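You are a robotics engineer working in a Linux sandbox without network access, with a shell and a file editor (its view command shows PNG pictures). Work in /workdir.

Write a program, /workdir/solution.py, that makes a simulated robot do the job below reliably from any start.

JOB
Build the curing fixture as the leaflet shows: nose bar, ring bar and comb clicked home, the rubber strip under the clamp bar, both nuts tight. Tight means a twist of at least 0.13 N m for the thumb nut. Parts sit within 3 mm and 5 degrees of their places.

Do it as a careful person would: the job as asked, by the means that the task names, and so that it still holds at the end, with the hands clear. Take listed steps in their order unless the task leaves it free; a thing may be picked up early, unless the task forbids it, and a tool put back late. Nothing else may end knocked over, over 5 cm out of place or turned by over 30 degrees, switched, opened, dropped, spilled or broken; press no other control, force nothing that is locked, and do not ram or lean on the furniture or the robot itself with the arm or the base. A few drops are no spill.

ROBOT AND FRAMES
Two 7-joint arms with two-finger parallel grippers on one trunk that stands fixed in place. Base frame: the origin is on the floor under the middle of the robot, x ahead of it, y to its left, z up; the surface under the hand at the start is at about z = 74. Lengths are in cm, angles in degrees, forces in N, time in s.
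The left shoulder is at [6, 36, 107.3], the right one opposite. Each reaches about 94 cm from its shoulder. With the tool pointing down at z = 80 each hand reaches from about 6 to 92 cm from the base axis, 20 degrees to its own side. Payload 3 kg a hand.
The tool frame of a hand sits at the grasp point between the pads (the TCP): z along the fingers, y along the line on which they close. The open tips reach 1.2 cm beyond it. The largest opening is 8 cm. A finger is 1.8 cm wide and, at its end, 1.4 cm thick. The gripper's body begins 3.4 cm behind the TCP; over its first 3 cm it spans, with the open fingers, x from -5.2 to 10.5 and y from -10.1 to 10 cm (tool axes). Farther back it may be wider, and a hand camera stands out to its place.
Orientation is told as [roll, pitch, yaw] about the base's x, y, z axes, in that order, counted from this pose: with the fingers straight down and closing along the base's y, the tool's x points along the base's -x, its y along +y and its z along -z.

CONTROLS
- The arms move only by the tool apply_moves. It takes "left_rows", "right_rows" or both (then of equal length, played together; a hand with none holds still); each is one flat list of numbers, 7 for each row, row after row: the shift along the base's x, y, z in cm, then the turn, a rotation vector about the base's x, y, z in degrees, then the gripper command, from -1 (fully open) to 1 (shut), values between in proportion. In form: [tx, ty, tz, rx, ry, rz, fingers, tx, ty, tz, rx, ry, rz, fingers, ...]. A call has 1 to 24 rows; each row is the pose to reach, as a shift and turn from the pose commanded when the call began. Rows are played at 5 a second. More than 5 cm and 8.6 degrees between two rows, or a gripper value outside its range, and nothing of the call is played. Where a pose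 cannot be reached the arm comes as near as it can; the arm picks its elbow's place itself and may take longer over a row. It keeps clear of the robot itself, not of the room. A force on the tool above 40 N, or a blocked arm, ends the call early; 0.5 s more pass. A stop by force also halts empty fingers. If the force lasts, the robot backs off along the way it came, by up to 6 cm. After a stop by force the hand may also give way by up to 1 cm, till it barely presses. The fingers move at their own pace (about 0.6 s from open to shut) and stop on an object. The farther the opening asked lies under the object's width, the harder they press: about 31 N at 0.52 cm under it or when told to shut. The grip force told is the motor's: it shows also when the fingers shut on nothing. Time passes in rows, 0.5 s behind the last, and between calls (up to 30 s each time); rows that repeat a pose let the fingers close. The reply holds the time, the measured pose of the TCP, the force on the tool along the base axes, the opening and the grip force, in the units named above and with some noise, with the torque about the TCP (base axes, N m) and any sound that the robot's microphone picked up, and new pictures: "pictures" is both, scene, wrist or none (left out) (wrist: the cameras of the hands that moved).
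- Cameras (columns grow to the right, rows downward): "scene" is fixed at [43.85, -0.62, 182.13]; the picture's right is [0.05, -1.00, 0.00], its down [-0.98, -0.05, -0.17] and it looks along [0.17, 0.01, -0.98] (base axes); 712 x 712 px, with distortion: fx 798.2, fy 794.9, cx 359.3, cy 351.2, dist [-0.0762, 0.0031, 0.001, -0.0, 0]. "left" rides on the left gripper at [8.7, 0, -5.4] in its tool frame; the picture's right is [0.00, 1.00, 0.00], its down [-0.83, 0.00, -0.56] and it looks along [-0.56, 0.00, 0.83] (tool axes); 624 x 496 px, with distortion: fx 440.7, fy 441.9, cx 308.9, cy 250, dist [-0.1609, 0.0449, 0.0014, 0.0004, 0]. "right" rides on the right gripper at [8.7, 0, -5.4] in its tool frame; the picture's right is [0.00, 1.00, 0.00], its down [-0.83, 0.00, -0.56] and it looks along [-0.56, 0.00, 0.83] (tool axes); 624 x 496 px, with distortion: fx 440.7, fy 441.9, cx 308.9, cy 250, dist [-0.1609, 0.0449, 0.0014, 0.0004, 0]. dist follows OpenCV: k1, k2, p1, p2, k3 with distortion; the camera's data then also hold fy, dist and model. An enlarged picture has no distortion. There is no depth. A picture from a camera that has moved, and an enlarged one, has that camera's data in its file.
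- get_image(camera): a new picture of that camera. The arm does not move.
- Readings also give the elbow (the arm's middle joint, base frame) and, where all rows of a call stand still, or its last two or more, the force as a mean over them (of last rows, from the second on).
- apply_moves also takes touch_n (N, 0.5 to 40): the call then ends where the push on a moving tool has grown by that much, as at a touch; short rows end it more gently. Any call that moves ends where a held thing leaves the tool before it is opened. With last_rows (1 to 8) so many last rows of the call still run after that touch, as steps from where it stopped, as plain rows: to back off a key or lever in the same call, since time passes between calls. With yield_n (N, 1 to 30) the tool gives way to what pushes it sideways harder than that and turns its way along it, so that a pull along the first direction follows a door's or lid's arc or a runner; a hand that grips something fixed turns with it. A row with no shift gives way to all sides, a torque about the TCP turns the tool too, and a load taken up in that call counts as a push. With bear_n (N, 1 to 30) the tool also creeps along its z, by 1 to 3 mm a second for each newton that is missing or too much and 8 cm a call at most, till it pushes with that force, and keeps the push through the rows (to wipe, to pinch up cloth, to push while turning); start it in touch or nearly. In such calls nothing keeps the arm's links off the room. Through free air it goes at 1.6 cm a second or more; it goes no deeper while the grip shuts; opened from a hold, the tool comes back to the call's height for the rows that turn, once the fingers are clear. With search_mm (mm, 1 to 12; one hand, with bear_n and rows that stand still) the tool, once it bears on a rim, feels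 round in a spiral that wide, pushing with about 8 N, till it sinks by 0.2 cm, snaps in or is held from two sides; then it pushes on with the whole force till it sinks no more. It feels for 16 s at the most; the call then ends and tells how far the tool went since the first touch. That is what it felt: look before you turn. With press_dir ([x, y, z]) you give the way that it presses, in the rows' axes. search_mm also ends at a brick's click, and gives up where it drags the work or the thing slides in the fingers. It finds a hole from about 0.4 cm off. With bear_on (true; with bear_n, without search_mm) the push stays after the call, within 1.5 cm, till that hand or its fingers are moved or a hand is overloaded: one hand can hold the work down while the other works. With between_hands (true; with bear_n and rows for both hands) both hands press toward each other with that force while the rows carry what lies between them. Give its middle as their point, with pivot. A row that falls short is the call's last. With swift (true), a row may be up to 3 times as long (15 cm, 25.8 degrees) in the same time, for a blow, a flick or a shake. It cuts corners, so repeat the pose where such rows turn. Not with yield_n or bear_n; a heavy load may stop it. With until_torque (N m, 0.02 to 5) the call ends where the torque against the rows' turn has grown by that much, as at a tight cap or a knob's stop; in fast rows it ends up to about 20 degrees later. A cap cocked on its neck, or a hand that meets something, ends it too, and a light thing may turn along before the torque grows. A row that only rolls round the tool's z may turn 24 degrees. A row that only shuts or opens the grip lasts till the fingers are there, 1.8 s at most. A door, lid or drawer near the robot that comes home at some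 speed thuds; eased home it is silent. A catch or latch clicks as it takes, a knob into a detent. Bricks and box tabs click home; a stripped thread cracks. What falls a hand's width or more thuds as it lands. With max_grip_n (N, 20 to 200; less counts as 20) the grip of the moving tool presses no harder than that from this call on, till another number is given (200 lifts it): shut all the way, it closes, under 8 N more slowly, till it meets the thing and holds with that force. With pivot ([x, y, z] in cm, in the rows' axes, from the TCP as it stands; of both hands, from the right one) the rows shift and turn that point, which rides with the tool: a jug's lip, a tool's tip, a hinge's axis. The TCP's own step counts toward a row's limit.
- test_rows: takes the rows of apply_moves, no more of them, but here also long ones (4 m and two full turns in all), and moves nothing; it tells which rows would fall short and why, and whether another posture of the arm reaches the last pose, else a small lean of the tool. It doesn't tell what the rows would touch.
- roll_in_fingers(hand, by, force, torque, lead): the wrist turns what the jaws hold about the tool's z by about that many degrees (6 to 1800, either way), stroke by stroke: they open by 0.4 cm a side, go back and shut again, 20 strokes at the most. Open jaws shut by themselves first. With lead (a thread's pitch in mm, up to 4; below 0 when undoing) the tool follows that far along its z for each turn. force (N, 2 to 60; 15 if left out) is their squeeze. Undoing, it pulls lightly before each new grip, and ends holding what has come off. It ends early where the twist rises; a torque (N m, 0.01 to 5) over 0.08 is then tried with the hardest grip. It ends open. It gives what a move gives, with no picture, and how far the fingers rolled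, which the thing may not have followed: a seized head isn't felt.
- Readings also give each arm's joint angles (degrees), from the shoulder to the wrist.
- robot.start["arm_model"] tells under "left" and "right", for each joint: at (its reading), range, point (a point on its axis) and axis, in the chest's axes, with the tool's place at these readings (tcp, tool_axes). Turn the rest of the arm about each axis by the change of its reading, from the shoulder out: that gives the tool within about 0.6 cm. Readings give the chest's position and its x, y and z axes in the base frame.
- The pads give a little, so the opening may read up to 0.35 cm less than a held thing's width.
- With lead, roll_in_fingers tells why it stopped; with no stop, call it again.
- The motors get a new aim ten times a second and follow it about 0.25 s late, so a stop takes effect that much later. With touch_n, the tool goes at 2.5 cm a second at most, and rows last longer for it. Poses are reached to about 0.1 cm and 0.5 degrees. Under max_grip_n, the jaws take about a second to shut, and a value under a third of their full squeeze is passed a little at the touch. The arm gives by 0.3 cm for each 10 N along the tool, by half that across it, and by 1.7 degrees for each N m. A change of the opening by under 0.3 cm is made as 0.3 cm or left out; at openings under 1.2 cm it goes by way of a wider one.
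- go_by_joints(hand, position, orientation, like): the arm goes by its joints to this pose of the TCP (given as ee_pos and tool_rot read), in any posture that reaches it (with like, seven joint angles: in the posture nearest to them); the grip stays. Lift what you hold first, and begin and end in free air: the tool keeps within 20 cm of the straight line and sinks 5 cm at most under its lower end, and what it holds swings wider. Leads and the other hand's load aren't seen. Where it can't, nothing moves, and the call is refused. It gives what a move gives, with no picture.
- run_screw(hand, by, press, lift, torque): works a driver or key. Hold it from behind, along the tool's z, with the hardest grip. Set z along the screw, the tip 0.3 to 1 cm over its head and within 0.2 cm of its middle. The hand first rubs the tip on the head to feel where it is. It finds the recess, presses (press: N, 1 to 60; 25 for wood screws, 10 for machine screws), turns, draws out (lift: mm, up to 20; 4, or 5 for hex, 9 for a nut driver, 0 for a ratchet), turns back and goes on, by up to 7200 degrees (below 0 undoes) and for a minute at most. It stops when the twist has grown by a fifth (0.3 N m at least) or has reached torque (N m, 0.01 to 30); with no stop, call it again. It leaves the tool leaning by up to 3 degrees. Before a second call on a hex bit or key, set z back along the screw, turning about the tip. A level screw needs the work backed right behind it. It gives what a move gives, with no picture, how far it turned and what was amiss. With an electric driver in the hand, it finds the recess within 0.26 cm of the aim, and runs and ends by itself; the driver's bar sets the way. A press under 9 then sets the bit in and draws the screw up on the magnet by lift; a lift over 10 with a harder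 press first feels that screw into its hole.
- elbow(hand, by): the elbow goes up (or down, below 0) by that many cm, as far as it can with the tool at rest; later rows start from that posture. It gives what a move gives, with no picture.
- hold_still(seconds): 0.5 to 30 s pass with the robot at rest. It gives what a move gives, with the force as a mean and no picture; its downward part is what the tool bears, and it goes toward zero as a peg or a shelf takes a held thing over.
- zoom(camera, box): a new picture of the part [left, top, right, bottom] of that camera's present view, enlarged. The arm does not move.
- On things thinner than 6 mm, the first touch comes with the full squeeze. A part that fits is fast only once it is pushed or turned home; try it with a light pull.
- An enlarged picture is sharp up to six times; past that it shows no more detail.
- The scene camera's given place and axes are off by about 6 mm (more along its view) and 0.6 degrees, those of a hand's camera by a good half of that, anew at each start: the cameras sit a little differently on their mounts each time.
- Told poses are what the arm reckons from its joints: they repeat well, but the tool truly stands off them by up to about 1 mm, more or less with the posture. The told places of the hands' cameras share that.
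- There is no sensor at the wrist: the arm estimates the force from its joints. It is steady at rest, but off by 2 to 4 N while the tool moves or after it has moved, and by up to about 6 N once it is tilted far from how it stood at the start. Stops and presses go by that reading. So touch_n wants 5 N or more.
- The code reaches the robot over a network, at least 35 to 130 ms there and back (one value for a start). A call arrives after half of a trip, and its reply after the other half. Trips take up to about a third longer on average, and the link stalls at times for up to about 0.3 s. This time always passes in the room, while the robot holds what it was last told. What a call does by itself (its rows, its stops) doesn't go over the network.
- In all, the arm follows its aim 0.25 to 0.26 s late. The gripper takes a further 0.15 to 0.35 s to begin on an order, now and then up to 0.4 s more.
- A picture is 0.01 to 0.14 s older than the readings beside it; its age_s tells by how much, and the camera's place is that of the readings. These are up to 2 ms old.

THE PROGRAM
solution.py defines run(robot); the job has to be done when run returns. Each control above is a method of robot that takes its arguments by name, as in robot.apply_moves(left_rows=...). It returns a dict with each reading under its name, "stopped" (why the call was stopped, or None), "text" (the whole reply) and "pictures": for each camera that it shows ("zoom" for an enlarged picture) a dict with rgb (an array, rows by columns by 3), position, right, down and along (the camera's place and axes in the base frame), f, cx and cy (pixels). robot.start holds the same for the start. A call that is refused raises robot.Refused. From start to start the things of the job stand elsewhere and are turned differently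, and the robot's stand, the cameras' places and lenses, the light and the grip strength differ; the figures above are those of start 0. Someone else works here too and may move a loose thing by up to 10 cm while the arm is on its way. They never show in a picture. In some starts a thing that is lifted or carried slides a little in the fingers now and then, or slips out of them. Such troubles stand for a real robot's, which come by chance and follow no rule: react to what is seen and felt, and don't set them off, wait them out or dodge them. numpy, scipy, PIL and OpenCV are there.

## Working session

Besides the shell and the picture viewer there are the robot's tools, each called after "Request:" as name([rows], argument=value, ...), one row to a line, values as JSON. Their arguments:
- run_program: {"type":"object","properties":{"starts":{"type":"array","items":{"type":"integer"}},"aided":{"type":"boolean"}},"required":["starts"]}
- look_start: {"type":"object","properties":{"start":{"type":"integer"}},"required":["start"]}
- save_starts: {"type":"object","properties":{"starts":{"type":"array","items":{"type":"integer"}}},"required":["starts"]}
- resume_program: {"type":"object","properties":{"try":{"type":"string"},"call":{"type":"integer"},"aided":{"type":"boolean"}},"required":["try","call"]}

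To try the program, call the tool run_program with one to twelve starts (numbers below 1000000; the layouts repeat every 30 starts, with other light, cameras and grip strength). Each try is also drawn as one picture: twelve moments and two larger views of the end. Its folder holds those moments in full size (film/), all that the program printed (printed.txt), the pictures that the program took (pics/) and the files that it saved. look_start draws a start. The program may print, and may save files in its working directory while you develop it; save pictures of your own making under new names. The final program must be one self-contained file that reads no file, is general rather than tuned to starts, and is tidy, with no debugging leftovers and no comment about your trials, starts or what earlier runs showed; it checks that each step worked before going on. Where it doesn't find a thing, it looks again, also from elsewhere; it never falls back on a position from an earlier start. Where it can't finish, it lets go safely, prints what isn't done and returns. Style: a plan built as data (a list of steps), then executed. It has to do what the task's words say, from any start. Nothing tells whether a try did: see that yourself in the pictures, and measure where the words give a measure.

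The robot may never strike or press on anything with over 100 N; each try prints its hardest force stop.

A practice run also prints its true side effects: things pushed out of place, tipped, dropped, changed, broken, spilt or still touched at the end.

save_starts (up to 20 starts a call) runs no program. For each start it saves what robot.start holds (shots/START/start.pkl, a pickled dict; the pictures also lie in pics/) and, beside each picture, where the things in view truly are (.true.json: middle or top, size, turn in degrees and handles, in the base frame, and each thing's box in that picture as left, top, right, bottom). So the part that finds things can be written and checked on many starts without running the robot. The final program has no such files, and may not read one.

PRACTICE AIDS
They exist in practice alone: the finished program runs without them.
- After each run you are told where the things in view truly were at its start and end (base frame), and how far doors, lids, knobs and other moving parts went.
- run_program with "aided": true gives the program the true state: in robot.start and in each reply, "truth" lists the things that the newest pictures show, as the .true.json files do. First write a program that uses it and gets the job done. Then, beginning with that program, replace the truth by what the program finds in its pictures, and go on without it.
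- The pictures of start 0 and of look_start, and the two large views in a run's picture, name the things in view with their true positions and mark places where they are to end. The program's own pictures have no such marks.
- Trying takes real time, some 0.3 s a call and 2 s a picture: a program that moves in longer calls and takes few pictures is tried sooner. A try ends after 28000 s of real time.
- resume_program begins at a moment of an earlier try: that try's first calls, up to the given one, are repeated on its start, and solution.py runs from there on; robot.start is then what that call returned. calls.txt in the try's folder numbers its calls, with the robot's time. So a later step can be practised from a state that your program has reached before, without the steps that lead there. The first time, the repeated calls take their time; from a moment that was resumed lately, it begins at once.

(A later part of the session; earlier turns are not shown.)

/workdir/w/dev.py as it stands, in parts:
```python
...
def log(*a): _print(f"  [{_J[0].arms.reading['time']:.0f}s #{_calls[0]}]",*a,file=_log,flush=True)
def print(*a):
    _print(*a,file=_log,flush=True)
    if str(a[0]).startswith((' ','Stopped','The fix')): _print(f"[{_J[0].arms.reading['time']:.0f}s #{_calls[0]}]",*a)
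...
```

Request:
run_program(starts=[210,211,213,214,215,218,220,221,224,230])

```text
start 210: the program ran to its end; ended at 1567 s after 761 calls; force stops 0; side effects: none; picture: runs/044_start210/film.png
truly, at the start (base frame, cm): fixture plate middle [59.3, -13.7, 76.6], turned 55.0 degrees; rubber strip middle [64.2, 25.1, 74.4], turned 156.0 degrees; clamp bar middle [79.9, 23.3, 74.4], turned 138.0 degrees; slotted nose bar middle [86.0, -29.1, 74.4], turned 24.0 degrees; brass ring bar middle [57.2, 10.6, 74.4], turned 30.0 degrees; cord comb middle [68.6, 7.0, 74.5], turned -160.0 degrees; thumb nut middle [77.1, -1.9, 74.7], turned 120.0 degrees; thumb nut middle [68.2, -0.2, 74.7], turned 86.0 degrees; blue connector middle [74.0, 43.0, 77.2], turned -90.0 degrees; beige connector middle [74.0, 46.2, 77.2], turned -90.0 degrees
truly, at the end (base frame, cm): fixture plate middle [49.0, -5.6, 76.6], turned -9.0 degrees; rubber strip middle [48.2, -10.3, 77.1], turned -10.0 degrees; clamp bar middle [48.2, -10.2, 77.9], turned -10.0 degrees; slotted nose bar middle [49.8, -0.8, 77.2], turned 171.0 degrees; brass ring bar middle [49.2, -4.0, 77.2], turned 171.0 degrees; cord comb middle [48.7, -7.0, 77.7], turned -9.0 degrees; thumb nut middle [44.1, -9.5, 79.0], turned 80.0 degrees; thumb nut middle [52.3, -10.9, 79.0], turned 98.0 degrees; connector rack middle [74.0, 51.0, 74.8], turned -90.0 degrees
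[130s #68]   the right hand shut to 0.0 cm on a part of 2.0 cm
[145s #76]  push nose bar ('nose bar', array([-1.39,  3.21]), 'right', '(95.14,-28.11,74.45 h23.4)', '(94.96,-26.66,74.45 h-9.7)')
[231s #103]   the nose bar slipped out of the right hand
[301s #139]   the nose bar slipped out of the right hand
[683s #389]   the thumb nut slipped out of the left hand
[1567s #761] The fixture is built.

start 211: the program ran to its end; ended at 1032 s after 501 calls; force stops 0; side effects: none; picture: runs/044_start211/film.png
truly, at the start (base frame, cm): fixture plate middle [50.5, -3.4, 76.6], turned -170.0 degrees; rubber strip middle [55.1, 11.7, 74.4], turned -110.0 degrees; clamp bar middle [62.2, 30.2, 74.4], turned -60.0 degrees; slotted nose bar middle [40.4, -17.4, 74.4], turned 145.0 degrees; brass ring bar middle [66.8, 21.8, 74.4], turned -177.0 degrees; cord comb middle [57.5, -23.4, 74.5], turned -135.0 degrees; thumb nut middle [64.2, 4.0, 74.7], turned -137.0 degrees; thumb nut middle [62.4, -0.4, 74.7], turned 53.0 degrees; blue connector middle [59.0, 43.0, 77.2], turned -90.0 degrees; beige connector middle [59.0, 46.2, 77.2], turned -90.0 degrees; blue connector middle [59.0, 49.4, 77.2], turned -90.0 degrees; teal connector middle [59.0, 52.6, 77.2], turned -90.0 degrees; connector rack middle [59.0, 51.0, 74.8], turned -90.0 degrees; beige connector middle [59.0, 55.8, 77.2], turned -90.0 degrees; holder knob middle [68.5, 55.0, 75.4], turned -90.0 degrees; leaflet middle [85.1, -1.2, 87.3], turned -84.0 degrees
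truly, at the end (base frame, cm): fixture plate middle [50.4, -3.6, 76.6], turned -169.0 degrees; rubber strip middle [49.5, 1.1, 77.1], turned -168.0 degrees; clamp bar middle [49.5, 1.1, 77.9], turned -168.0 degrees; slotted nose bar middle [51.3, -8.3, 77.2], turned 11.0 degrees; brass ring bar middle [50.7, -5.1, 77.2], turned 11.0 degrees; cord comb middle [50.1, -2.2, 77.7], turned -169.0 degrees; thumb nut middle [45.3, 0.2, 79.0], turned -74.0 degrees; thumb nut middle [53.6, 1.9, 79.0], turned -18.0 degrees; blue connector middle [59.0, 43.0, 77.2], turned -90.0 degrees; beige connector middle [59.0, 46.2, 77.2], turned -90.0 degrees; connector rack middle [59.0, 51.0, 74.8], turned -90.0 degrees
[1032s #501] The fixture is built.

start 213: the program ran to its end; ended at 1090 s after 535 calls; force stops 0; side effects: none; picture: runs/044_start213/film.png
truly, at the start (base frame, cm): fixture plate middle [65.6, -0.8, 76.6], turned 103.0 degrees; rubber strip middle [43.9, 7.8, 74.4], turned 62.0 degrees; clamp bar middle [63.3, 16.4, 74.4], turned 81.0 degrees; slotted nose bar middle [55.1, -29.3, 74.4], turned -75.0 degrees; brass ring bar middle [50.6, -2.3, 74.4], turned 13.0 degrees; cord comb middle [41.9, -10.0, 74.5], turned 134.0 degrees; thumb nut middle [56.0, -15.6, 74.7], turned 85.0 degrees; thumb nut middle [59.5, -10.4, 74.7], turned 15.0 degrees; blue connector middle [64.0, 38.0, 77.2], turned -90.0 degrees; beige connector middle [64.0, 41.2, 77.2], turned -90.0 degrees; blue connector middle [64.0, 44.4, 77.2], turned -90.0 degrees; teal connector middle [64.0, 47.6, 77.2], turned -90.0 degrees; connector rack middle [64.0, 46.0, 74.8], turned -90.0 degrees; holder knob middle [73.5, 50.0, 75.4], turned -90.0 degrees
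truly, at the end (base frame, cm): fixture plate middle [46.5, 8.9, 76.6], turned 176.0 degrees; rubber strip middle [46.9, 13.7, 77.1], turned 176.0 degrees; clamp bar middle [46.9, 13.6, 77.9], turned 176.0 degrees; slotted nose bar middle [46.2, 4.2, 77.2], turned -4.0 degrees; brass ring bar middle [46.4, 7.3, 77.2], turned 176.0 degrees; cord comb middle [46.6, 10.3, 77.7], turned 176.0 degrees; thumb nut middle [42.7, 13.9, 79.0], turned -73.0 degrees; thumb nut middle [51.0, 13.3, 79.0], turned -124.0 degrees; blue connector middle [64.0, 38.0, 77.2], turned -90.0 degrees; beige connector middle [64.0, 41.2, 77.2], turned -90.0 degrees; blue connector middle [64.0, 44.4, 77.2], turned -90.0 degrees; teal connector middle [64.0, 47.6, 77.2], turned -90.0 degrees; beige connector middle [64.0, 50.8, 77.2], turned -90.0 degrees; connector rack middle [64.0, 46.0, 74.8], turned -90.0 degrees; holder knob middle [73.5, 50.0, 75.4], turned -90.0 degrees
[594s #313]   the thumb nut slipped out of the right hand
[1090s #535] The fixture is built.

start 214: the program ran to its end; ended at 1134 s after 575 calls; force stops 0; side effects: none; picture: runs/044_start214/film.png
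truly, at the start (base frame, cm): fixture plate middle [56.5, 3.5, 76.6], turned -145.0 degrees; rubber strip middle [74.8, 0.3, 74.4], turned -13.0 degrees; clamp bar middle [65.0, -9.4, 74.4], turned -19.0 degrees; slotted nose bar middle [55.3, -17.3, 74.4], turned -106.0 degrees; brass ring bar middle [77.6, -19.7, 74.4], turned -42.0 degrees; cord comb middle [61.6, -32.6, 74.5], turned 13.0 degrees; thumb nut middle [62.8, -17.3, 74.7], turned -87.0 degrees; thumb nut middle [66.9, -21.3, 74.7], turned 100.0 degrees; blue connector middle [69.0, 33.0, 77.2], turned -90.0 degrees; beige connector middle [69.0, 36.2, 77.2], turned -90.0 degrees; blue connector middle [69.0, 39.4, 77.2], turned -90.0 degrees; connector rack middle [69.0, 41.0, 74.8], turned -90.0 degrees
truly, at the end (base frame, cm): fixture plate middle [47.7, -0.6, 76.6], turned 178.0 degrees; rubber strip middle [47.8, 4.1, 77.1], turned -1.0 degrees; clamp bar middle [47.8, 4.0, 77.9], turned -2.0 degrees; slotted nose bar middle [47.6, -5.4, 77.2], turned 178.0 degrees; brass ring bar middle [47.7, -2.2, 77.2], turned 178.0 degrees; cord comb middle [47.8, 0.8, 77.7], turned -2.0 degrees; thumb nut middle [52.1, 3.9, 79.0], turned 119.0 degrees; thumb nut middle [43.7, 4.2, 79.0], turned 13.0 degrees; beige connector middle [69.0, 36.2, 77.2], turned -90.0 degrees; blue connector middle [69.0, 39.4, 77.2], turned -90.0 degrees; blue connector middle [69.0, 33.0, 77.2], turned -90.0 degrees; connector rack middle [69.0, 41.0, 74.8], turned -90.0 degrees
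[328s #215]   the left hand shut to 0.0 cm on a part of 1.6 cm
[1134s #575] The fixture is built.

start 215: the program ran to its end; ended at 1127 s after 550 calls; force stops 0; side effects: none; picture: runs/044_start215/film.png
truly, at the start (base frame, cm): fixture plate middle [62.2, -34.1, 76.6], turned 157.0 degrees; rubber strip middle [75.0, -18.3, 74.4], turned 110.0 degrees; clamp bar middle [57.3, -16.8, 74.4], turned 111.0 degrees; slotted nose bar middle [82.9, -25.5, 74.4], turned 103.0 degrees; brass ring bar middle [75.2, 6.7, 74.4], turned 20.0 degrees; cord comb middle [78.4, -6.0, 74.5], turned 80.0 degrees; thumb nut middle [70.4, -6.1, 74.7], turned 40.0 degrees; thumb nut middle [77.7, -32.6, 74.7], turned 134.0 degrees; blue connector middle [74.0, 28.0, 77.2], turned -90.0 degrees; beige connector middle [74.0, 31.2, 77.2], turned -90.0 degrees; blue connector middle [74.0, 34.4, 77.2], turned -90.0 degrees; teal connector middle [74.0, 37.6, 77.2], turned -90.0 degrees; connector rack middle [74.0, 36.0, 74.8], turned -90.0 degrees; beige connector middle [74.0, 40.8, 77.2], turned -90.0 degrees
truly, at the end (base frame, cm): fixture plate middle [49.3, 0.4, 76.6], turned 175.0 degrees; rubber strip middle [49.7, 5.1, 77.1], turned 175.0 degrees; clamp bar middle [49.7, 5.0, 77.9], turned -4.0 degrees; slotted nose bar middle [48.9, -4.4, 77.2], turned -5.0 degrees; brass ring bar middle [49.2, -1.2, 77.2], turned -5.0 degrees; cord comb middle [49.5, 1.7, 77.7], turned -5.0 degrees; thumb nut middle [53.9, 4.7, 79.0], turned -66.0 degrees; thumb nut middle [45.5, 5.4, 79.0], turned 75.0 degrees; teal connector middle [74.0, 37.6, 77.2], turned -90.0 degrees; blue connector middle [74.0, 34.4, 77.2], turned -90.0 degrees;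 beige connector middle [74.0, 40.8, 77.2], turned -90.0 degrees; beige connector middle [74.0, 31.2, 77.2], turned -90.0 degrees; blue connector middle [74.0, 28.0, 77.2], turned -90.0 degrees; connector rack middle [74.0, 36.0, 74.8], turned -90.0 degrees
[114s #61]  push nose bar ('nose bar', array([-3.4 , -0.81]), 'right', '(82.82,-25.94,74.45 h103.4)', '(81.36,-25.86,74.45 h70.3)')
[1127s #550] The fixture is built.

start 218: the program ran to its end; ended at 1274 s after 639 calls; force stops 0; side effects: none; picture: runs/044_start218/film.png
truly, at the start (base frame, cm): fixture plate middle [58.8, -1.9, 76.6], turned 156.0 degrees; rubber strip middle [59.9, 17.7, 74.4], turned -51.0 degrees; clamp bar middle [81.8, 5.3, 74.4], turned 79.0 degrees; slotted nose bar middle [75.0, -4.2, 74.4], turned 167.0 degrees; brass ring bar middle [76.9, 20.5, 74.4], turned -23.0 degrees; cord comb middle [76.7, -16.8, 74.5], turned 3.0 degrees; thumb nut middle [75.7, 5.0, 74.7], turned -9.0 degrees; thumb nut middle [70.2, 11.5, 74.7], turned -52.0 degrees
truly, at the end (base frame, cm): fixture plate middle [50.1, -0.4, 76.6], turned 180.0 degrees; rubber strip middle [50.1, 4.3, 77.1], turned 0.0 degrees; clamp bar middle [50.1, 4.3, 77.9], turned 180.0 degrees; slotted nose bar middle [50.0, -5.2, 77.2], turned 180.0 degrees; brass ring bar middle [50.1, -2.0, 77.2], turned 0.0 degrees; cord comb middle [50.1, 1.0, 77.7], turned 0.0 degrees; thumb nut middle [45.9, 4.3, 79.0], turned 120.0 degrees; thumb nut middle [54.3, 4.2, 79.0], turned -120.0 degrees; blue connector middle [74.0, 43.0, 77.2], turned -90.0 degrees; beige connector middle [74.0, 46.2, 77.2], turned -90.0 degrees; blue connector middle [74.0, 49.4, 77.2], turned -90.0 degrees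; teal connector middle [74.0, 52.6, 77.2], turned -90.0 degrees; connector rack middle [74.0, 51.0, 74.8], turned -90.0 degrees
[318s #220]  push clamp bar ('clamp bar', array([-2.95,  0.56]), 'left', '(82.05,5.08,74.40 h79.2)', '(79.11,5.64,74.40 h79.2)')
[610s #331]   the thumb nut slipped out of the left hand
[684s #365]  trace thumb nut 0.25 0.93 90 (-16.52,-9.98,-1.83 h-29.5) tilt [ 0.   -0.58] t048
[1274s #639] The fixture is built.

start 220: the program ran to its end; ended at 1129 s after 523 calls; force stops 0; side effects: none; picture: runs/044_start220/film.png
truly, at the start (base frame, cm): fixture plate middle [69.0, -2.3, 76.6], turned 92.0 degrees; rubber strip middle [66.4, 22.5, 74.4], turned -166.0 degrees; clamp bar middle [58.7, -6.0, 74.4], turned 105.0 degrees; slotted nose bar middle [65.0, -23.0, 74.4], turned -65.0 degrees; brass ring bar middle [70.2, 12.1, 74.4], turned 47.0 degrees; cord comb middle [47.6, 0.8, 74.5], turned 19.0 degrees; thumb nut middle [57.7, -21.6, 74.7], turned -52.0 degrees; thumb nut middle [77.4, 9.2, 74.7], turned 81.0 degrees; blue connector middle [69.0, 38.0, 77.2], turned -90.0 degrees; beige connector middle [69.0, 41.2, 77.2], turned -90.0 degrees; blue connector middle [69.0, 44.4, 77.2], turned -90.0 degrees; leaflet middle [93.1, 0.1, 87.3], turned -92.0 degrees; connector rack middle [69.0, 46.0, 74.8], turned -90.0 degrees
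truly, at the end (base frame, cm): fixture plate middle [44.8, 0.7, 76.6], turned -10.0 degrees; rubber strip middle [44.1, -4.0, 77.1], turned -10.0 degrees; clamp bar middle [44.1, -4.0, 77.9], turned -10.0 degrees; slotted nose bar middle [45.7, 5.4, 77.2], turned -10.0 degrees; brass ring bar middle [45.1, 2.2, 77.2], turned 170.0 degrees; cord comb middle [44.6, -0.7, 77.7], turned -10.0 degrees; thumb nut middle [48.2, -4.7, 79.0], turned 171.0 degrees; thumb nut middle [39.9, -3.2, 79.0], turned -145.0 degrees; blue connector middle [69.0, 38.0, 77.2], turned -90.0 degrees; beige connector middle [69.0, 41.2, 77.2], turned -90.0 degrees; connector rack middle [69.0, 46.0, 74.8], turned -90.0 degrees
[1129s #523] The fixture is built.

start 221: the program ran to its end; ended at 1203 s after 633 calls; force stops 0; side effects: none; picture: runs/044_start221/film.png
truly, at the start (base frame, cm): fixture plate middle [49.2, -18.4, 76.6], turned -99.0 degrees; rubber strip middle [61.7, 4.6, 74.4], turned -3.0 degrees; clamp bar middle [63.4, -9.2, 74.4], turned 62.0 degrees; slotted nose bar middle [68.7, -36.3, 74.4], turned -124.0 degrees; brass ring bar middle [54.6, 10.9, 74.4], turned 137.0 degrees; cord comb middle [50.4, -44.0, 74.5], turned 53.0 degrees; thumb nut middle [62.8, -19.8, 74.7], turned -175.0 degrees; thumb nut middle [73.8, -20.7, 74.7], turned 62.0 degrees; blue connector middle [64.0, 28.0, 77.2], turned -90.0 degrees; beige connector middle [64.0, 31.2, 77.2], turned -90.0 degrees; leaflet middle [90.1, -21.1, 87.3], turned -85.0 degrees; blue connector middle [64.0, 34.4, 77.2], turned -90.0 degrees; teal connector middle [64.0, 37.6, 77.2], turned -90.0 degrees; connector rack middle [64.0, 36.0, 74.8], turned -90.0 degrees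; beige connector middle [64.0, 40.8, 77.2], turned -90.0 degrees; holder knob middle [73.5, 40.0, 75.4], turned -90.0 degrees
truly, at the end (base frame, cm): fixture plate middle [46.1, -3.3, 76.6], turned 179.0 degrees; rubber strip middle [46.2, 1.4, 77.1], turned -1.0 degrees; clamp bar middle [46.2, 1.4, 77.9], turned -1.0 degrees; slotted nose bar middle [46.0, -8.1, 77.2], turned 179.0 degrees; brass ring bar middle [46.1, -4.9, 77.2], turned -1.0 degrees; cord comb middle [46.1, -1.9, 77.7], turned -1.0 degrees; thumb nut middle [42.0, 1.5, 79.0], turned 35.0 degrees; thumb nut middle [50.4, 1.3, 79.0], turned 3.0 degrees; teal connector middle [64.0, 37.6, 77.2], turned -90.0 degrees; blue connector middle [64.0, 34.4, 77.2], turned -90.0 degrees; beige connector middle [64.0, 40.8, 77.2], turned -90.0 degrees; beige connector middle [64.0, 31.2, 77.2], turned -90.0 degrees; teal connector middle [64.0, 44.0, 77.2], turned -90.0 degrees; blue connector middle [64.0, 28.0, 77.2], turned -90.0 degrees; connector rack middle [64.0, 36.0, 74.8], turned -90.0 degrees; holder knob middle [73.5, 40.0, 75.4], turned -90.0 degrees
[171s #103]   the left hand shut to 0.0 cm on a part of 1.2 cm
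[584s #315]   the thumb nut slipped out of the right hand
[646s #350]   the thumb nut slipped out of the right hand
[1203s #633] The fixture is built.

start 224: the program ran to its end; ended at 1148 s after 580 calls; force stops 0; side effects: none; picture: runs/044_start224/film.png
truly, at the start (base frame, cm): fixture plate middle [69.8, -4.0, 76.6], turned -70.0 degrees; rubber strip middle [61.8, 22.8, 74.4], turned 7.0 degrees; clamp bar middle [76.1, 16.1, 74.4], turned -82.0 degrees; slotted nose bar middle [48.0, -24.5, 74.4], turned -104.0 degrees; brass ring bar middle [58.1, 13.3, 74.4], turned -124.0 degrees; cord comb middle [51.3, -2.4, 74.5], turned 16.0 degrees; thumb nut middle [59.0, -30.7, 74.7], turned -59.0 degrees; thumb nut middle [70.7, -18.4, 74.7], turned -166.0 degrees; blue connector middle [69.0, 38.0, 77.2], turned -90.0 degrees; beige connector middle [69.0, 41.2, 77.2], turned -90.0 degrees; blue connector middle [69.0, 44.4, 77.2], turned -90.0 degrees; teal connector middle [69.0, 47.6, 77.2], turned -90.0 degrees; connector rack middle [69.0, 46.0, 74.8], turned -90.0 degrees; beige connector middle [69.0, 50.8, 77.2], turned -90.0 degrees; holder knob middle [78.5, 50.0, 75.4], turned -90.0 degrees; leaflet middle [94.3, 1.0, 87.3], turned -86.0 degrees
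truly, at the end (base frame, cm): fixture plate middle [46.2, 9.1, 76.6], turned -9.0 degrees; rubber strip middle [45.5, 4.4, 77.1], turned -10.0 degrees; clamp bar middle [45.5, 4.5, 77.9], turned -10.0 degrees; slotted nose bar middle [47.0, 13.9, 77.2], turned -9.0 degrees; brass ring bar middle [46.5, 10.7, 77.2], turned -9.0 degrees; cord comb middle [46.0, 7.7, 77.7], turned 171.0 degrees; thumb nut middle [41.3, 5.2, 79.0], turned -105.0 degrees; thumb nut middle [49.6, 3.8, 79.0], turned -50.0 degrees; blue connector middle [69.0, 38.0, 77.2], turned -90.0 degrees; beige connector middle [69.0, 41.2, 77.2], turned -90.0 degrees; connector rack middle [69.0, 46.0, 74.8], turned -90.0 degrees
[340s #219]  push clamp bar ('clamp bar', array([-5.94, -0.85]), 'left', '(76.72,15.74,74.40 h98.1)', '(70.78,14.89,74.40 h98.1)')
[1148s #580] The fixture is built.

start 230: the program ran to its end; ended at 1235 s after 633 calls; force stops 0; side effects: none; picture: runs/044_start230/film.png
truly, at the start (base frame, cm): fixture plate middle [63.1, -3.1, 76.6], turned -70.0 degrees; rubber strip middle [68.2, -19.6, 74.4], turned 45.0 degrees; clamp bar middle [72.5, 14.3, 74.4], turned 54.0 degrees; slotted nose bar middle [78.9, -18.6, 74.4], turned -134.0 degrees; brass ring bar middle [50.8, 0.1, 74.4], turned -102.0 degrees; cord comb middle [80.7, -5.8, 74.5], turned 59.0 degrees; thumb nut middle [74.5, 0.6, 74.7], turned -154.0 degrees; thumb nut middle [80.4, 4.3, 74.7], turned -85.0 degrees; blue connector middle [74.0, 38.0, 77.2], turned -90.0 degrees; beige connector middle [74.0, 41.2, 77.2], turned -90.0 degrees; blue connector middle [74.0, 44.4, 77.2], turned -90.0 degrees
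truly, at the end (base frame, cm): fixture plate middle [50.1, -1.9, 76.6], turned 173.0 degrees; rubber strip middle [50.7, 2.8, 77.1], turned -7.0 degrees; clamp bar middle [50.7, 2.8, 77.9], turned 173.0 degrees; slotted nose bar middle [49.5, -6.6, 77.2], turned 173.0 degrees; brass ring bar middle [49.9, -3.5, 77.2], turned 173.0 degrees; cord comb middle [50.3, -0.5, 77.7], turned -7.0 degrees; thumb nut middle [54.9, 2.3, 79.0], turned 174.0 degrees; thumb nut middle [46.5, 3.3, 79.0], turned 136.0 degrees; blue connector middle [74.0, 38.0, 77.2], turned -90.0 degrees; connector rack middle [74.0, 46.0, 74.8], turned -90.0 degrees; holder knob middle [83.5, 50.0, 75.4], turned -90.0 degrees
[224s #153]  push comb ('comb', array([-2.57,  1.55]), 'right', '(80.94,-6.34,74.55 h58.8)', '(78.37,-4.79,74.55 h58.8)')
[249s #166]  push comb ('comb', array([-3.18,  1.45]), 'right', '(78.67,-4.38,74.55 h65.5)', '(77.68,-3.50,74.55 h30.5)')
[1235s #633] The fixture is built.
```

```bash
cd /workdir; awk '/lay the nose bar/{f=1} /click the nose/{exit} f' runs/044_start210/log.txt | cut -c1-200; echo ----; awk '/nut slipped/{f=1} /run the/{if(f)exit} f' runs/044_start218/log.txt | cut -c1-200
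```

```text
lay the nose bar on its pins
  [114s #61] approach nose bar  right [ -0.06   0.     1.19  -0.   -15.    -0.  ] open 3.4 -25 69.0
  [122s #63] sight nose bar 0 0.99 (86.11,-29.09,74.45 h24.5) moved [-0.8   0.12 -0.04] o002
  the right hand shut to 0.0 cm on a part of 2.0 cm
  [134s #70] look_over 49 -5
  [138s #73] note plate 0 0.91 (49.12,-5.30,76.70 h-0.2) True
  [138s #73] look_over 86 -29
  [145s #76] note nose bar 0 0.96 (95.14,-28.11,74.45 h23.4) True
 push nose bar ('nose bar', array([-1.39,  3.21]), 'right', '(95.14,-28.11,74.45 h23.4)', '(94.96,-26.66,74.45 h-9.7)')
  [145s #76] approach nose bar  right [ -3.55  -2.91   1.23 -59.24  15.87 139.55] open 0.0 126 70.2
  [183s #79] sight nose bar 0 0.93 (95.00,-28.17,74.45 h23.5) moved [-0.15  0.    0.15] o003
  [194s #87] look_over 95 -27
  [202s #91] note nose bar 0 0.97 (94.47,-25.95,74.45 h179.7) True
  [202s #91] approach nose bar  right [ 3.7   0.    1.28  0.   28.   -0.  ] open 3.4 128 70.1
  [215s #94] sight nose bar 0 1.00 (94.33,-26.02,74.45 h179.8) moved [0.14 0.07 0.06] o004
  [223s #101] take right nose bar w 1.93 pose [ -2.67  -0.06  -2.84   0.14 -28.    -0.56] seen-pose [-0.   -0.   -0.03  0.01 -0.08 -0.05] True [0.96, 0.63, 0.66] roll 0 stripes 1.0
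  [224s #102] put_down right nose bar (63.30,-11.64,75.78 h-60.0)
  [231s #103] apply_moves right {} pos [90.59, -25.99, 78.41] F [-0.1, 0.0, 0.1] w 0.0   stopped in row 1 (right hand): the held thing left the tool; the commanded pose is now the
  the nose bar slipped out of the right hand
  [231s #103] note nose bar 0 0.00 (94.27,-25.93,74.45 h179.5) False
  [240s #106] look_over 49 -5
  [244s #109] note plate 0 0.91 (49.13,-5.31,76.70 h-0.1) True
  [244s #109] look_over 94 -26
  [250s #112] note nose bar 0 0.96 (93.93,-25.95,74.45 h1.1) True
  [250s #112] approach nose bar  right [ -3.7    0.     1.28 -43.55   0.   174.65] open 3.4 129 69.6
  [264s #116] sight nose bar 0 1.00 (93.85,-26.06,74.45 h1.1) moved [-0.08 -0.11  0.01] o005
  [270s #121] take right nose bar w 1.93 pose [  -2.64   -0.14   -2.87   43.5    -0.07 -174.48] seen-pose [ 0.    0.   -0.   -0.04  0.09 -0.01] True [0.97, 0.64, 0.63] roll 0 stripes 1.0
  [272s #122] put_down right nose bar (60.26,-15.92,75.78 h-90.0)
  [288s #128] note nose bar 0 0.00 (60.42,-19.63,74.45 h-89.8) True
  [288s #129] approach nose bar  right [  0.   0.   1.   0.  -0. 180.] open 3.4 28 49.3
  [291s #131] sight nose bar 0 1.00 (60.34,-19.45,74.45 h-89.7) moved [-0.18 -0.07  0.11] o006
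  [298s #136] take right nose bar w 1.89 pose [  -0.02   -0.05   -1.02   -0.      0.   -179.83] seen-pose [ 0.    0.    0.08  0.03  0.89 -0.04] True [1.0, 1.0, 1.0] roll 0 stripes 1.0
  [301s #139] apply_moves right {} pos [60.37, -19.49, 82.26] F [0.0, -0.1, -1.4] w 0.0   stopped in row 1 (right hand): the held thing left the tool; the commanded pose is now the
  the nose bar slipped out of the right hand
  [301s #139] note nose bar 0 0.00 (60.42,-19.51,74.45 h-89.6) False
  [306s #141] look_over 49 -5
  [310s #144] note plate 0 0.91 (49.15,-5.29,76.70 h-0.1) True
  [310s #144] look_over 64 -14
  [315s #147] note nose bar 0 0.97 (63.26,-19.37,74.45 h90.5) True
  [315s #147] approach nose bar  right [ 0.  0.  1. -0. -0.  0.] open 3.4 29 52.0
  [323s #149] sight nose bar 0 1.00 (63.18,-19.47,74.45 h90.6) moved [-0.1   0.09  0.05] o007
  [331s #156] take right nose bar w 1.89 pose [ 0.09 -0.06 -1.03 -0.   -0.    0.07] seen-pose [-0.01 -0.    0.07 -0.04 -0.63 -0.04] True [1.0, 1.0, 0.48] roll 180 stripes 0.0
  [335s #159] load nose bar True [0.96, 0.96] corr [ 0.04  0.04 -0.14 -0.11 -0.16 -0.01] o008
  [356s #172] take right nose bar w 0.8 pose [-0.04 -0.02 -0.46  0.    0.    0.19] seen-pose [ 0.02 -0.   -0.04  0.03  0.22 -0.  ] True [0.99, 0.99, 0.99] roll 90 stripes 0.0
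  [369s #178] load nose bar True [1.0, 1.0] corr [ 0.04 -0.   -0.04  0.06 -0.1  -0.01] o009
  [390s #192] take right nose bar w 1.89 pose [-0.06 -0.02 -1.02  0.    0.    0.18] seen-pose [ 0.03  0.    0.01 -0.02 -0.67  0.01] True [1.0, 0.52, 1.0] roll 0 stripes 1.0
  [406s #199] load nose bar True [0.98, 0.98] corr [-0.01  0.12  0.01  0.14 -0.09  0.1 ] o010
  [406s #199] sight plate 0 0.97 (49.06,-5.37,76.70 h-0.3) moved [-0.09 -0.08 -0.2 ] o011
  [409s #203] load nose bar True [0.99, 0.99] corr [ 0.    0.01  0.03 -0.02  0.01  0.  ] o012
  [409s #203] sight plate 0 0.98 (49.06,-5.35,76.70 h-0.3) moved [-0.    0.02  0.01] o013
  [412s #206] lower right (49.17,-0.66,78.33 h179.4) mouth 0.53
  [414s #207] apply_moves right {'bear_n': 10} pos [49.15, -0.63, 78.34] F [-1.8, -2.3, 9.6] w 1.89   
  [414s #207] lowered to [ 0.02  0.03 -0.01 -0.05  0.05 -0.07]
  [416s #209] note nose bar 0 0.00 (49.08,-0.53,77.35 h-0.2) False
  [419s #212] sight plate 0 0.90 (49.05,-5.38,76.70 h-0.3) moved [-0.02 -0.02 -0.01] o014
  [419s #212] seat nose bar foot 0.252 [1.0]
  [419s #212] step ended 
----
  the thumb nut slipped out of the left hand
  [610s #331] note thumb nut 0 0.00 (75.84,5.05,74.70 h-70.1) False
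  [615s #333] look_over 50 0
  [619s #336] note plate 0 0.78 (49.94,-0.39,76.70 h177.9) True
  [619s #337] note thumb nut 90 0.72 (76.29,5.11,74.94 h110.4) True
  [619s #337] approach thumb nut  left [ 0.    0.    0.51  0.   -0.   90.  ] open 3.28 -91 68.9
  [634s #341] sight thumb nut 90 0.80 (76.35,5.18,74.94 h111.1) moved [ 0.04 -0.09  0.75] o047
  [643s #347] take left thumb nut w 1.69 pose [  0.    0.   -0.4   0.   -0.  -90. ] seen-pose () False [0.61, 0.96, 0.6] roll 90 stripes 0.0
  [644s #348] put_down left thumb nut (66.66,8.95,75.78 h60.0)
  [656s #352] note thumb nut 90 0.00 (66.83,9.20,74.94 h149.8) False
  [657s #353] look_over 67 9
  [684s #365] note thumb nut 90 0.93 (66.82,9.10,74.87 h148.7) True
 trace thumb nut 0.25 0.93 90 (-16.52,-9.98,-1.83 h-29.5) tilt [ 0.   -0.58] t048
  [684s #365] approach thumb nut FALLEN left [  0.    -0.3    0.42  27.71 -27.71  86.87] open 3.28 -52 58.8
  [716s #373] take left thumb nut w 1.7 pose [ -0.    -0.    -0.53 -27.71  27.71 -86.87] seen-pose () False [0.49, 0.45, 0.49] roll 90 stripes 0.0
  [717s #374] put_down left thumb nut (66.61,8.87,75.78 h60.0)
  [728s #378] note thumb nut 90 0.00 (66.81,9.22,74.94 h150.0) False
  [730s #379] look_over 67 9
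  [736s #383] note thumb nut 0 0.80 (66.84,9.23,74.70 h0.0) True
  [736s #383] approach thumb nut  left [  0.     0.     1.05  -0.    -0.   -60.  ] open 3.28 9 58.7
  [741s #385] sight thumb nut 0 0.82 (66.86,9.26,74.70 h-60.0) moved [-0.01  0.03 -0.  ] o049
  [750s #392] take left thumb nut w 1.78 pose [ 0.06  0.08 -1.11  0.   -0.   -0.  ] seen-pose [-0.1   0.01  0.06  0.05  0.53  0.  ] True [0.93, 0.93, 0.93] roll 0 stripes 0.0
  [761s #399] load thumb nut True [0.94, 0.94] corr [-0.02 -0.12  0.02 -0.13 -0.13 -0.04] o050
  [761s #399] sight plate 0 0.84 (49.98,-0.35,76.70 h178.2) moved [0.02 0.   0.02] o051
  [763s #402] load thumb nut True [0.97, 0.96] corr [-0.01  0.03 -0.02 -0.01  0.01  0.01] o052
  [763s #402] sight plate 0 0.83 (49.97,-0.39,76.70 h178.2) moved [0.01 0.03 0.1 ] o053
  [766s #405] lower left (45.94,4.41,80.63 h-50.1) mouth 0.32
  [768s #406] apply_moves left {'bear_n': 10} pos [45.93, 4.42, 80.57] F [-2.9, 2.1, 11.4] w 1.76   
  [768s #406] lowered to [-0.01  0.    0.06  0.13  0.07  0.3 ]
  [770s #408] note thumb nut 0 0.00 (45.93,4.45,79.47 h129.6) False
  [773s #411] sight plate 0 0.84 (49.97,-0.38,76.70 h178.0) moved [ 0.   -0.01 -0.11] o054
  [773s #411] seat thumb nut foot 2.11 [0.86]
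  [773s #411] step ended 
```

```bash
cd /workdir/w; cat > moved.py <<'EOF'
import glob,re,numpy as np
for f in sorted(glob.glob('/workdir/runs/0[234]*/log.txt')):
    L=open(f).read().split('\n')
    for i,l in enumerate(L):
        if 'shut to' in l or 'is not where' in l or 'met something' in l:
            a=[m for k in L[max(0,i-8):i] if (m:=re.search(r'sight ([a-z ]+) -?\d+ \S+ \(([-\d.]+),([-\d.]+),\S+ h([-\d.]+)\)',k))]
            if not a: continue
            a=a[-1]; b=[m for k in L[i:i+25] if (m:=re.search(r'note '+a[1]+r' -?\d+ \S+ \(([-\d.]+),([-\d.]+),\S+ h([-\d.]+)\) True',k))]
            if not b: print(f[14:-8],l.strip()[:40],a[1],a[2],a[3],'?'); continue
            b=b[0]; d=np.array([float(b[1])-float(a[2]),float(b[2])-float(a[3])])
            print(f[14:-8],l.strip()[:32],a[1],a[2],a[3],'->',b[1],b[2],'d %.1f dir %.0f turn %.0f'%(np.hypot(*d),np.degrees(np.arctan2(d[1],d[0])),(float(b[3])-float(a[4])+90)%180-90))
EOF
python3 moved.py
```

```text
021_start3 the plate is not where it was plate 52.11 1.79 -> 52.36 -0.39 d 2.2 dir -83 turn -2
021_start7 the comb is not where it was comb 41.58 -9.98 -> 41.31 -10.59 d 0.7 dir -114 turn 0
022_start0 the left hand shut to 0.0 cm on  comb 68.56 6.97 -> 77.77 4.24 d 9.6 dir -17 turn -2
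022_start11 the comb is not where it was comb 50.10 -43.26 -> 50.42 -43.93 d 0.7 dir -64 turn -0
022_start28 the plate is not where it was plate 57.11 -0.58 -> 57.12 -0.56 d 0.0 dir 63 turn 0
022_start28 the plate is not where it was plate 57.12 -0.56 -> 57.14 -0.58 d 0.0 dir -45 turn 0
022_start28 the plate is not where it was plate 57.14 -0.58 -> 57.11 -0.60 d 0.0 dir -146 turn 0
022_start28 the plate is not where it was plate 57.11 -0.60 -> 57.10 -0.58 d 0.0 dir 117 turn 0
022_start28 the plate is not where it was plate 57.10 -0.58 -> 57.12 -0.59 d 0.0 dir -27 turn 0
022_start28 the plate is not where it was plate 57.12 -0.59 -> 57.13 -0.59 d 0.0 dir 0 turn 0
022_start28 the plate is not where it was plate 57.13 -0.59 -> 57.11 -0.56 d 0.0 dir 124 turn 0
022_start28 the plate is not where it was plate 57.11 -0.56 ?
022_start28 [154s #77] step ended the plate is not w plate 57.11 -0.56 ?
022_start28 Stopped: the plate is not where it was.  plate 57.11 -0.56 ?
029_start38 the left hand shut to 0.0 cm on  ring bar 77.07 20.55 -> 78.27 29.48 d 9.0 dir 82 turn -37
031_start65 the left hand shut to 0.0 cm on  ring bar 75.14 6.64 -> 76.94 13.41 d 7.0 dir 75 turn -2
031_start67 the right hand shut to 0.0 cm on thumb nut 58.08 -13.69 -> 49.84 -17.57 d 9.1 dir -155 turn 20
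033_start101 the plate is not where it was plate 44.88 -3.39 -> 42.49 -0.39 d 3.8 dir 129 turn -37
033_start110 the right hand shut to 0.0 cm on ring bar 49.21 -16.31 -> 46.60 -25.06 d 9.1 dir -107 turn -1
033_start73 the left hand met something on i ring bar 52.30 -7.06 -> 57.74 -7.44 d 5.5 dir -4 turn 10
033_start77 the left hand shut to 0.0 cm on  ring bar 41.55 7.86 -> 47.99 8.39 d 6.5 dir 5 turn 4
034_start126 the right hand shut to 0.0 cm on comb 48.81 4.07 -> 57.19 6.81 d 8.8 dir 18 turn -2
034_start131 the right hand shut to 0.0 cm on thumb nut 73.77 -20.73 -> 74.27 -14.03 d 6.7 dir 86 turn 70
034_start147 the right hand shut to 0.0 cm on nose bar 43.01 9.62 -> 48.36 12.13 d 5.9 dir 25 turn -14
036_start150 the right hand met something on  nose bar 86.10 -29.23 -> 84.18 -33.87 d 5.0 dir -112 turn 1
036_start152 the left hand shut to 0.0 cm on  ring bar 49.81 13.81 -> 56.85 9.22 d 8.4 dir -33 turn -8
036_start159 the left hand shut to 0.0 cm on  nose bar 54.57 3.28 -> 55.52 13.19 d 10.0 dir 85 turn 1
036_start160 the left hand shut to 0.0 cm on  ring bar 70.25 12.11 -> 63.81 13.33 d 6.6 dir 169 turn -11
036_start162 the left hand shut to 0.0 cm on  clamp bar 71.29 9.79 -> 67.79 17.98 d 8.9 dir 113 turn 3
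037_start166 the left hand shut to 0.0 cm on  rubber strip 54.49 20.96 -> 46.20 22.53 d 8.4 dir 169 turn -8
037_start171 the left hand shut to 0.0 cm on  plate 50.13 -1.19 -> 50.39 -1.24 d 0.3 dir -11 turn 0
037_start171 the left hand shut to 0.0 cm on  plate 50.16 -1.00 -> 50.32 4.88 d 5.9 dir 88 turn 0
037_start172 the right hand shut to 0.0 cm on plate 47.59 4.34 -> 47.56 4.49 d 0.2 dir 101 turn 0
037_start172 the left hand shut to 1.01 cm on thumb nut 55.47 7.30 -> 55.51 7.50 d 0.2 dir 79 turn -90
037_start172 the thumb nut is not where it wa thumb nut 54.07 22.28 -> 54.04 22.30 d 0.0 dir 146 turn -20
037_start172 the thumb nut is not where it wa thumb nut 54.04 22.30 -> 54.09 22.25 d 0.1 dir -45 turn -10
037_start172 the thumb nut is not where it wa thumb nut 54.09 22.25 -> 54.05 22.28 d 0.1 dir 143 turn 70
037_start172 the thumb nut is not where it was thumb nut 54.05 22.28 ?
037_start172 [3633s #1810] step ended the thumb nut i thumb nut 54.05 22.28 ?
037_start172 Stopped: the thumb nut is not where it w thumb nut 54.05 22.28 ?
037_start173 the right hand shut to 0.0 cm on comb 36.46 12.20 -> 41.18 5.70 d 8.0 dir -54 turn 9
037_start176 the left hand shut to 0.0 cm on  nose bar 55.87 16.64 -> 48.90 19.11 d 7.4 dir 160 turn -4
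042_start166 the right hand shut to 0.0 cm on nose bar 42.85 17.25 -> 36.08 10.97 d 9.2 dir -137 turn 47
042_start169 the left hand shut to 0.0 cm on  ring bar 65.28 8.86 -> 66.39 0.35 d 8.6 dir -83 turn 1
042_start169 the right hand shut to 0.0 cm on plate 49.79 4.09 -> 49.83 4.18 d 0.1 dir 66 turn -0
042_start169 the right hand shut to 0.0 cm on thumb nut 58.48 3.90 -> 58.44 3.84 d 0.1 dir -124 turn 0
042_start171 the left hand shut to 0.0 cm on  ring bar 68.33 20.48 -> 72.70 27.26 d 8.1 dir 57 turn 1
042_start172 the right hand shut to 0.0 cm on nose bar 57.80 9.12 -> 60.97 15.80 d 7.4 dir 65 turn 0
043_start176 the right hand shut to 0.0 cm on comb 65.71 -17.89 -> 60.12 -18.24 d 5.6 dir -176 turn -0
043_start2 the left hand shut to 0.0 cm on  ring bar 49.86 13.74 -> 46.81 8.80 d 5.8 dir -122 turn -4
044_start210 the right hand shut to 0.0 cm on nose bar 86.11 -29.09 -> 95.14 -28.11 d 9.1 dir 6 turn -1
044_start214 the left hand shut to 0.0 cm on  rubber strip 74.68 0.37 -> 68.80 -2.34 d 6.5 dir -155 turn -3
044_start221 the left hand shut to 0.0 cm on  ring bar 54.62 10.86 -> 62.91 12.80 d 8.5 dir 13 turn -3
```

```bash
cd /workdir; ls; cp -r src src_v3_backup; wc -l src/*.py; cat w/build.sh; cat w/plan_mc.py
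```

```text
__pycache__
old
pics
runs
shots
solution.py
src
src_v1_backup
src_v2_backup
start0
w
  104 src/a_geom.py
  260 src/b_shapes.py
  216 src/c_vision.py
  334 src/d_bench.py
  278 src/e_arms.py
  143 src/f_place.py
  439 src/g_handle.py
  282 src/h_job.py
 2056 total
#!/bin/bash
# usage: build.sh [extra files]
cd /workdir; cat src/*.py "$@" > solution.py; python3 -m py_compile solution.py && wc -l solution.py
from lib import *
# usage: plan_mc.py SEED JITTER RUNPREFIX...   follows predicted pushes till each thing can be gripped
R=np.random.default_rng(int(sys.argv[1])); jit=float(sys.argv[2])
for r in sys.argv[3:]:
    for d in sorted(glob.glob(f'/workdir/runs/{r}*')):
        fs=sorted(glob.glob(d+'/state*.pkl'))
        if not fs: continue
        b,_=load_bench(fs[0]); J=Handler.__new__(Handler); J.bench=b; J.failed=[]
        if not b.plate: continue
        t=time.time(); out=[]
        S=b.surroundings(); b.surroundings=lambda S=S:S
        for p in b.parts:
            for _ in range(30):
                q=shift(*R.uniform(-jit,jit,2))@p.pose@turn(z=R.normal(0,2*jit)); m=footprint(q,p.size/2)
                if not (m&((stacked(S,b.others(p),.3)>BENCH+(3 if jit<2 else .1))|b.unsafe())).any() and (jit<2 or min(np.linalg.norm(q[:2,3]-shoulder(h)[:2]) for h in HANDS)<81): p.pose=q; break
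        site,way=J.choose_site()
        for th in way+[b.plate]+sorted([p for p in b.parts if p not in way],key=lambda p:KINDS.index(p.kind)):
            for k in range(6):
                if J.choose_grip(th,b.others(th)): break
                try: p=J.choose_push(th)
                except Trouble: out.append(f'{th.kind.name}:NONE!!! {th.pose[:2,3]} h{heading(th.pose):.0f}'); break
                out.append(f'{th.kind.name}:{p.thing.kind.name if p.thing is not th else ""}{p.way[:2].round(0)}t{wrap(heading(p.end)-heading(p.thing.pose)):.0f}'); p.thing.pose=p.end; J.failed.append(p.tool)
            else: out.append('LOOP!!!')
            if th is b.plate: th.pose=site
            else: b.parts.remove(th)
        print(d.split('/')[-1],'site',site[:2,3],out,f'{time.time()-t:.0f}s',flush=True)
```

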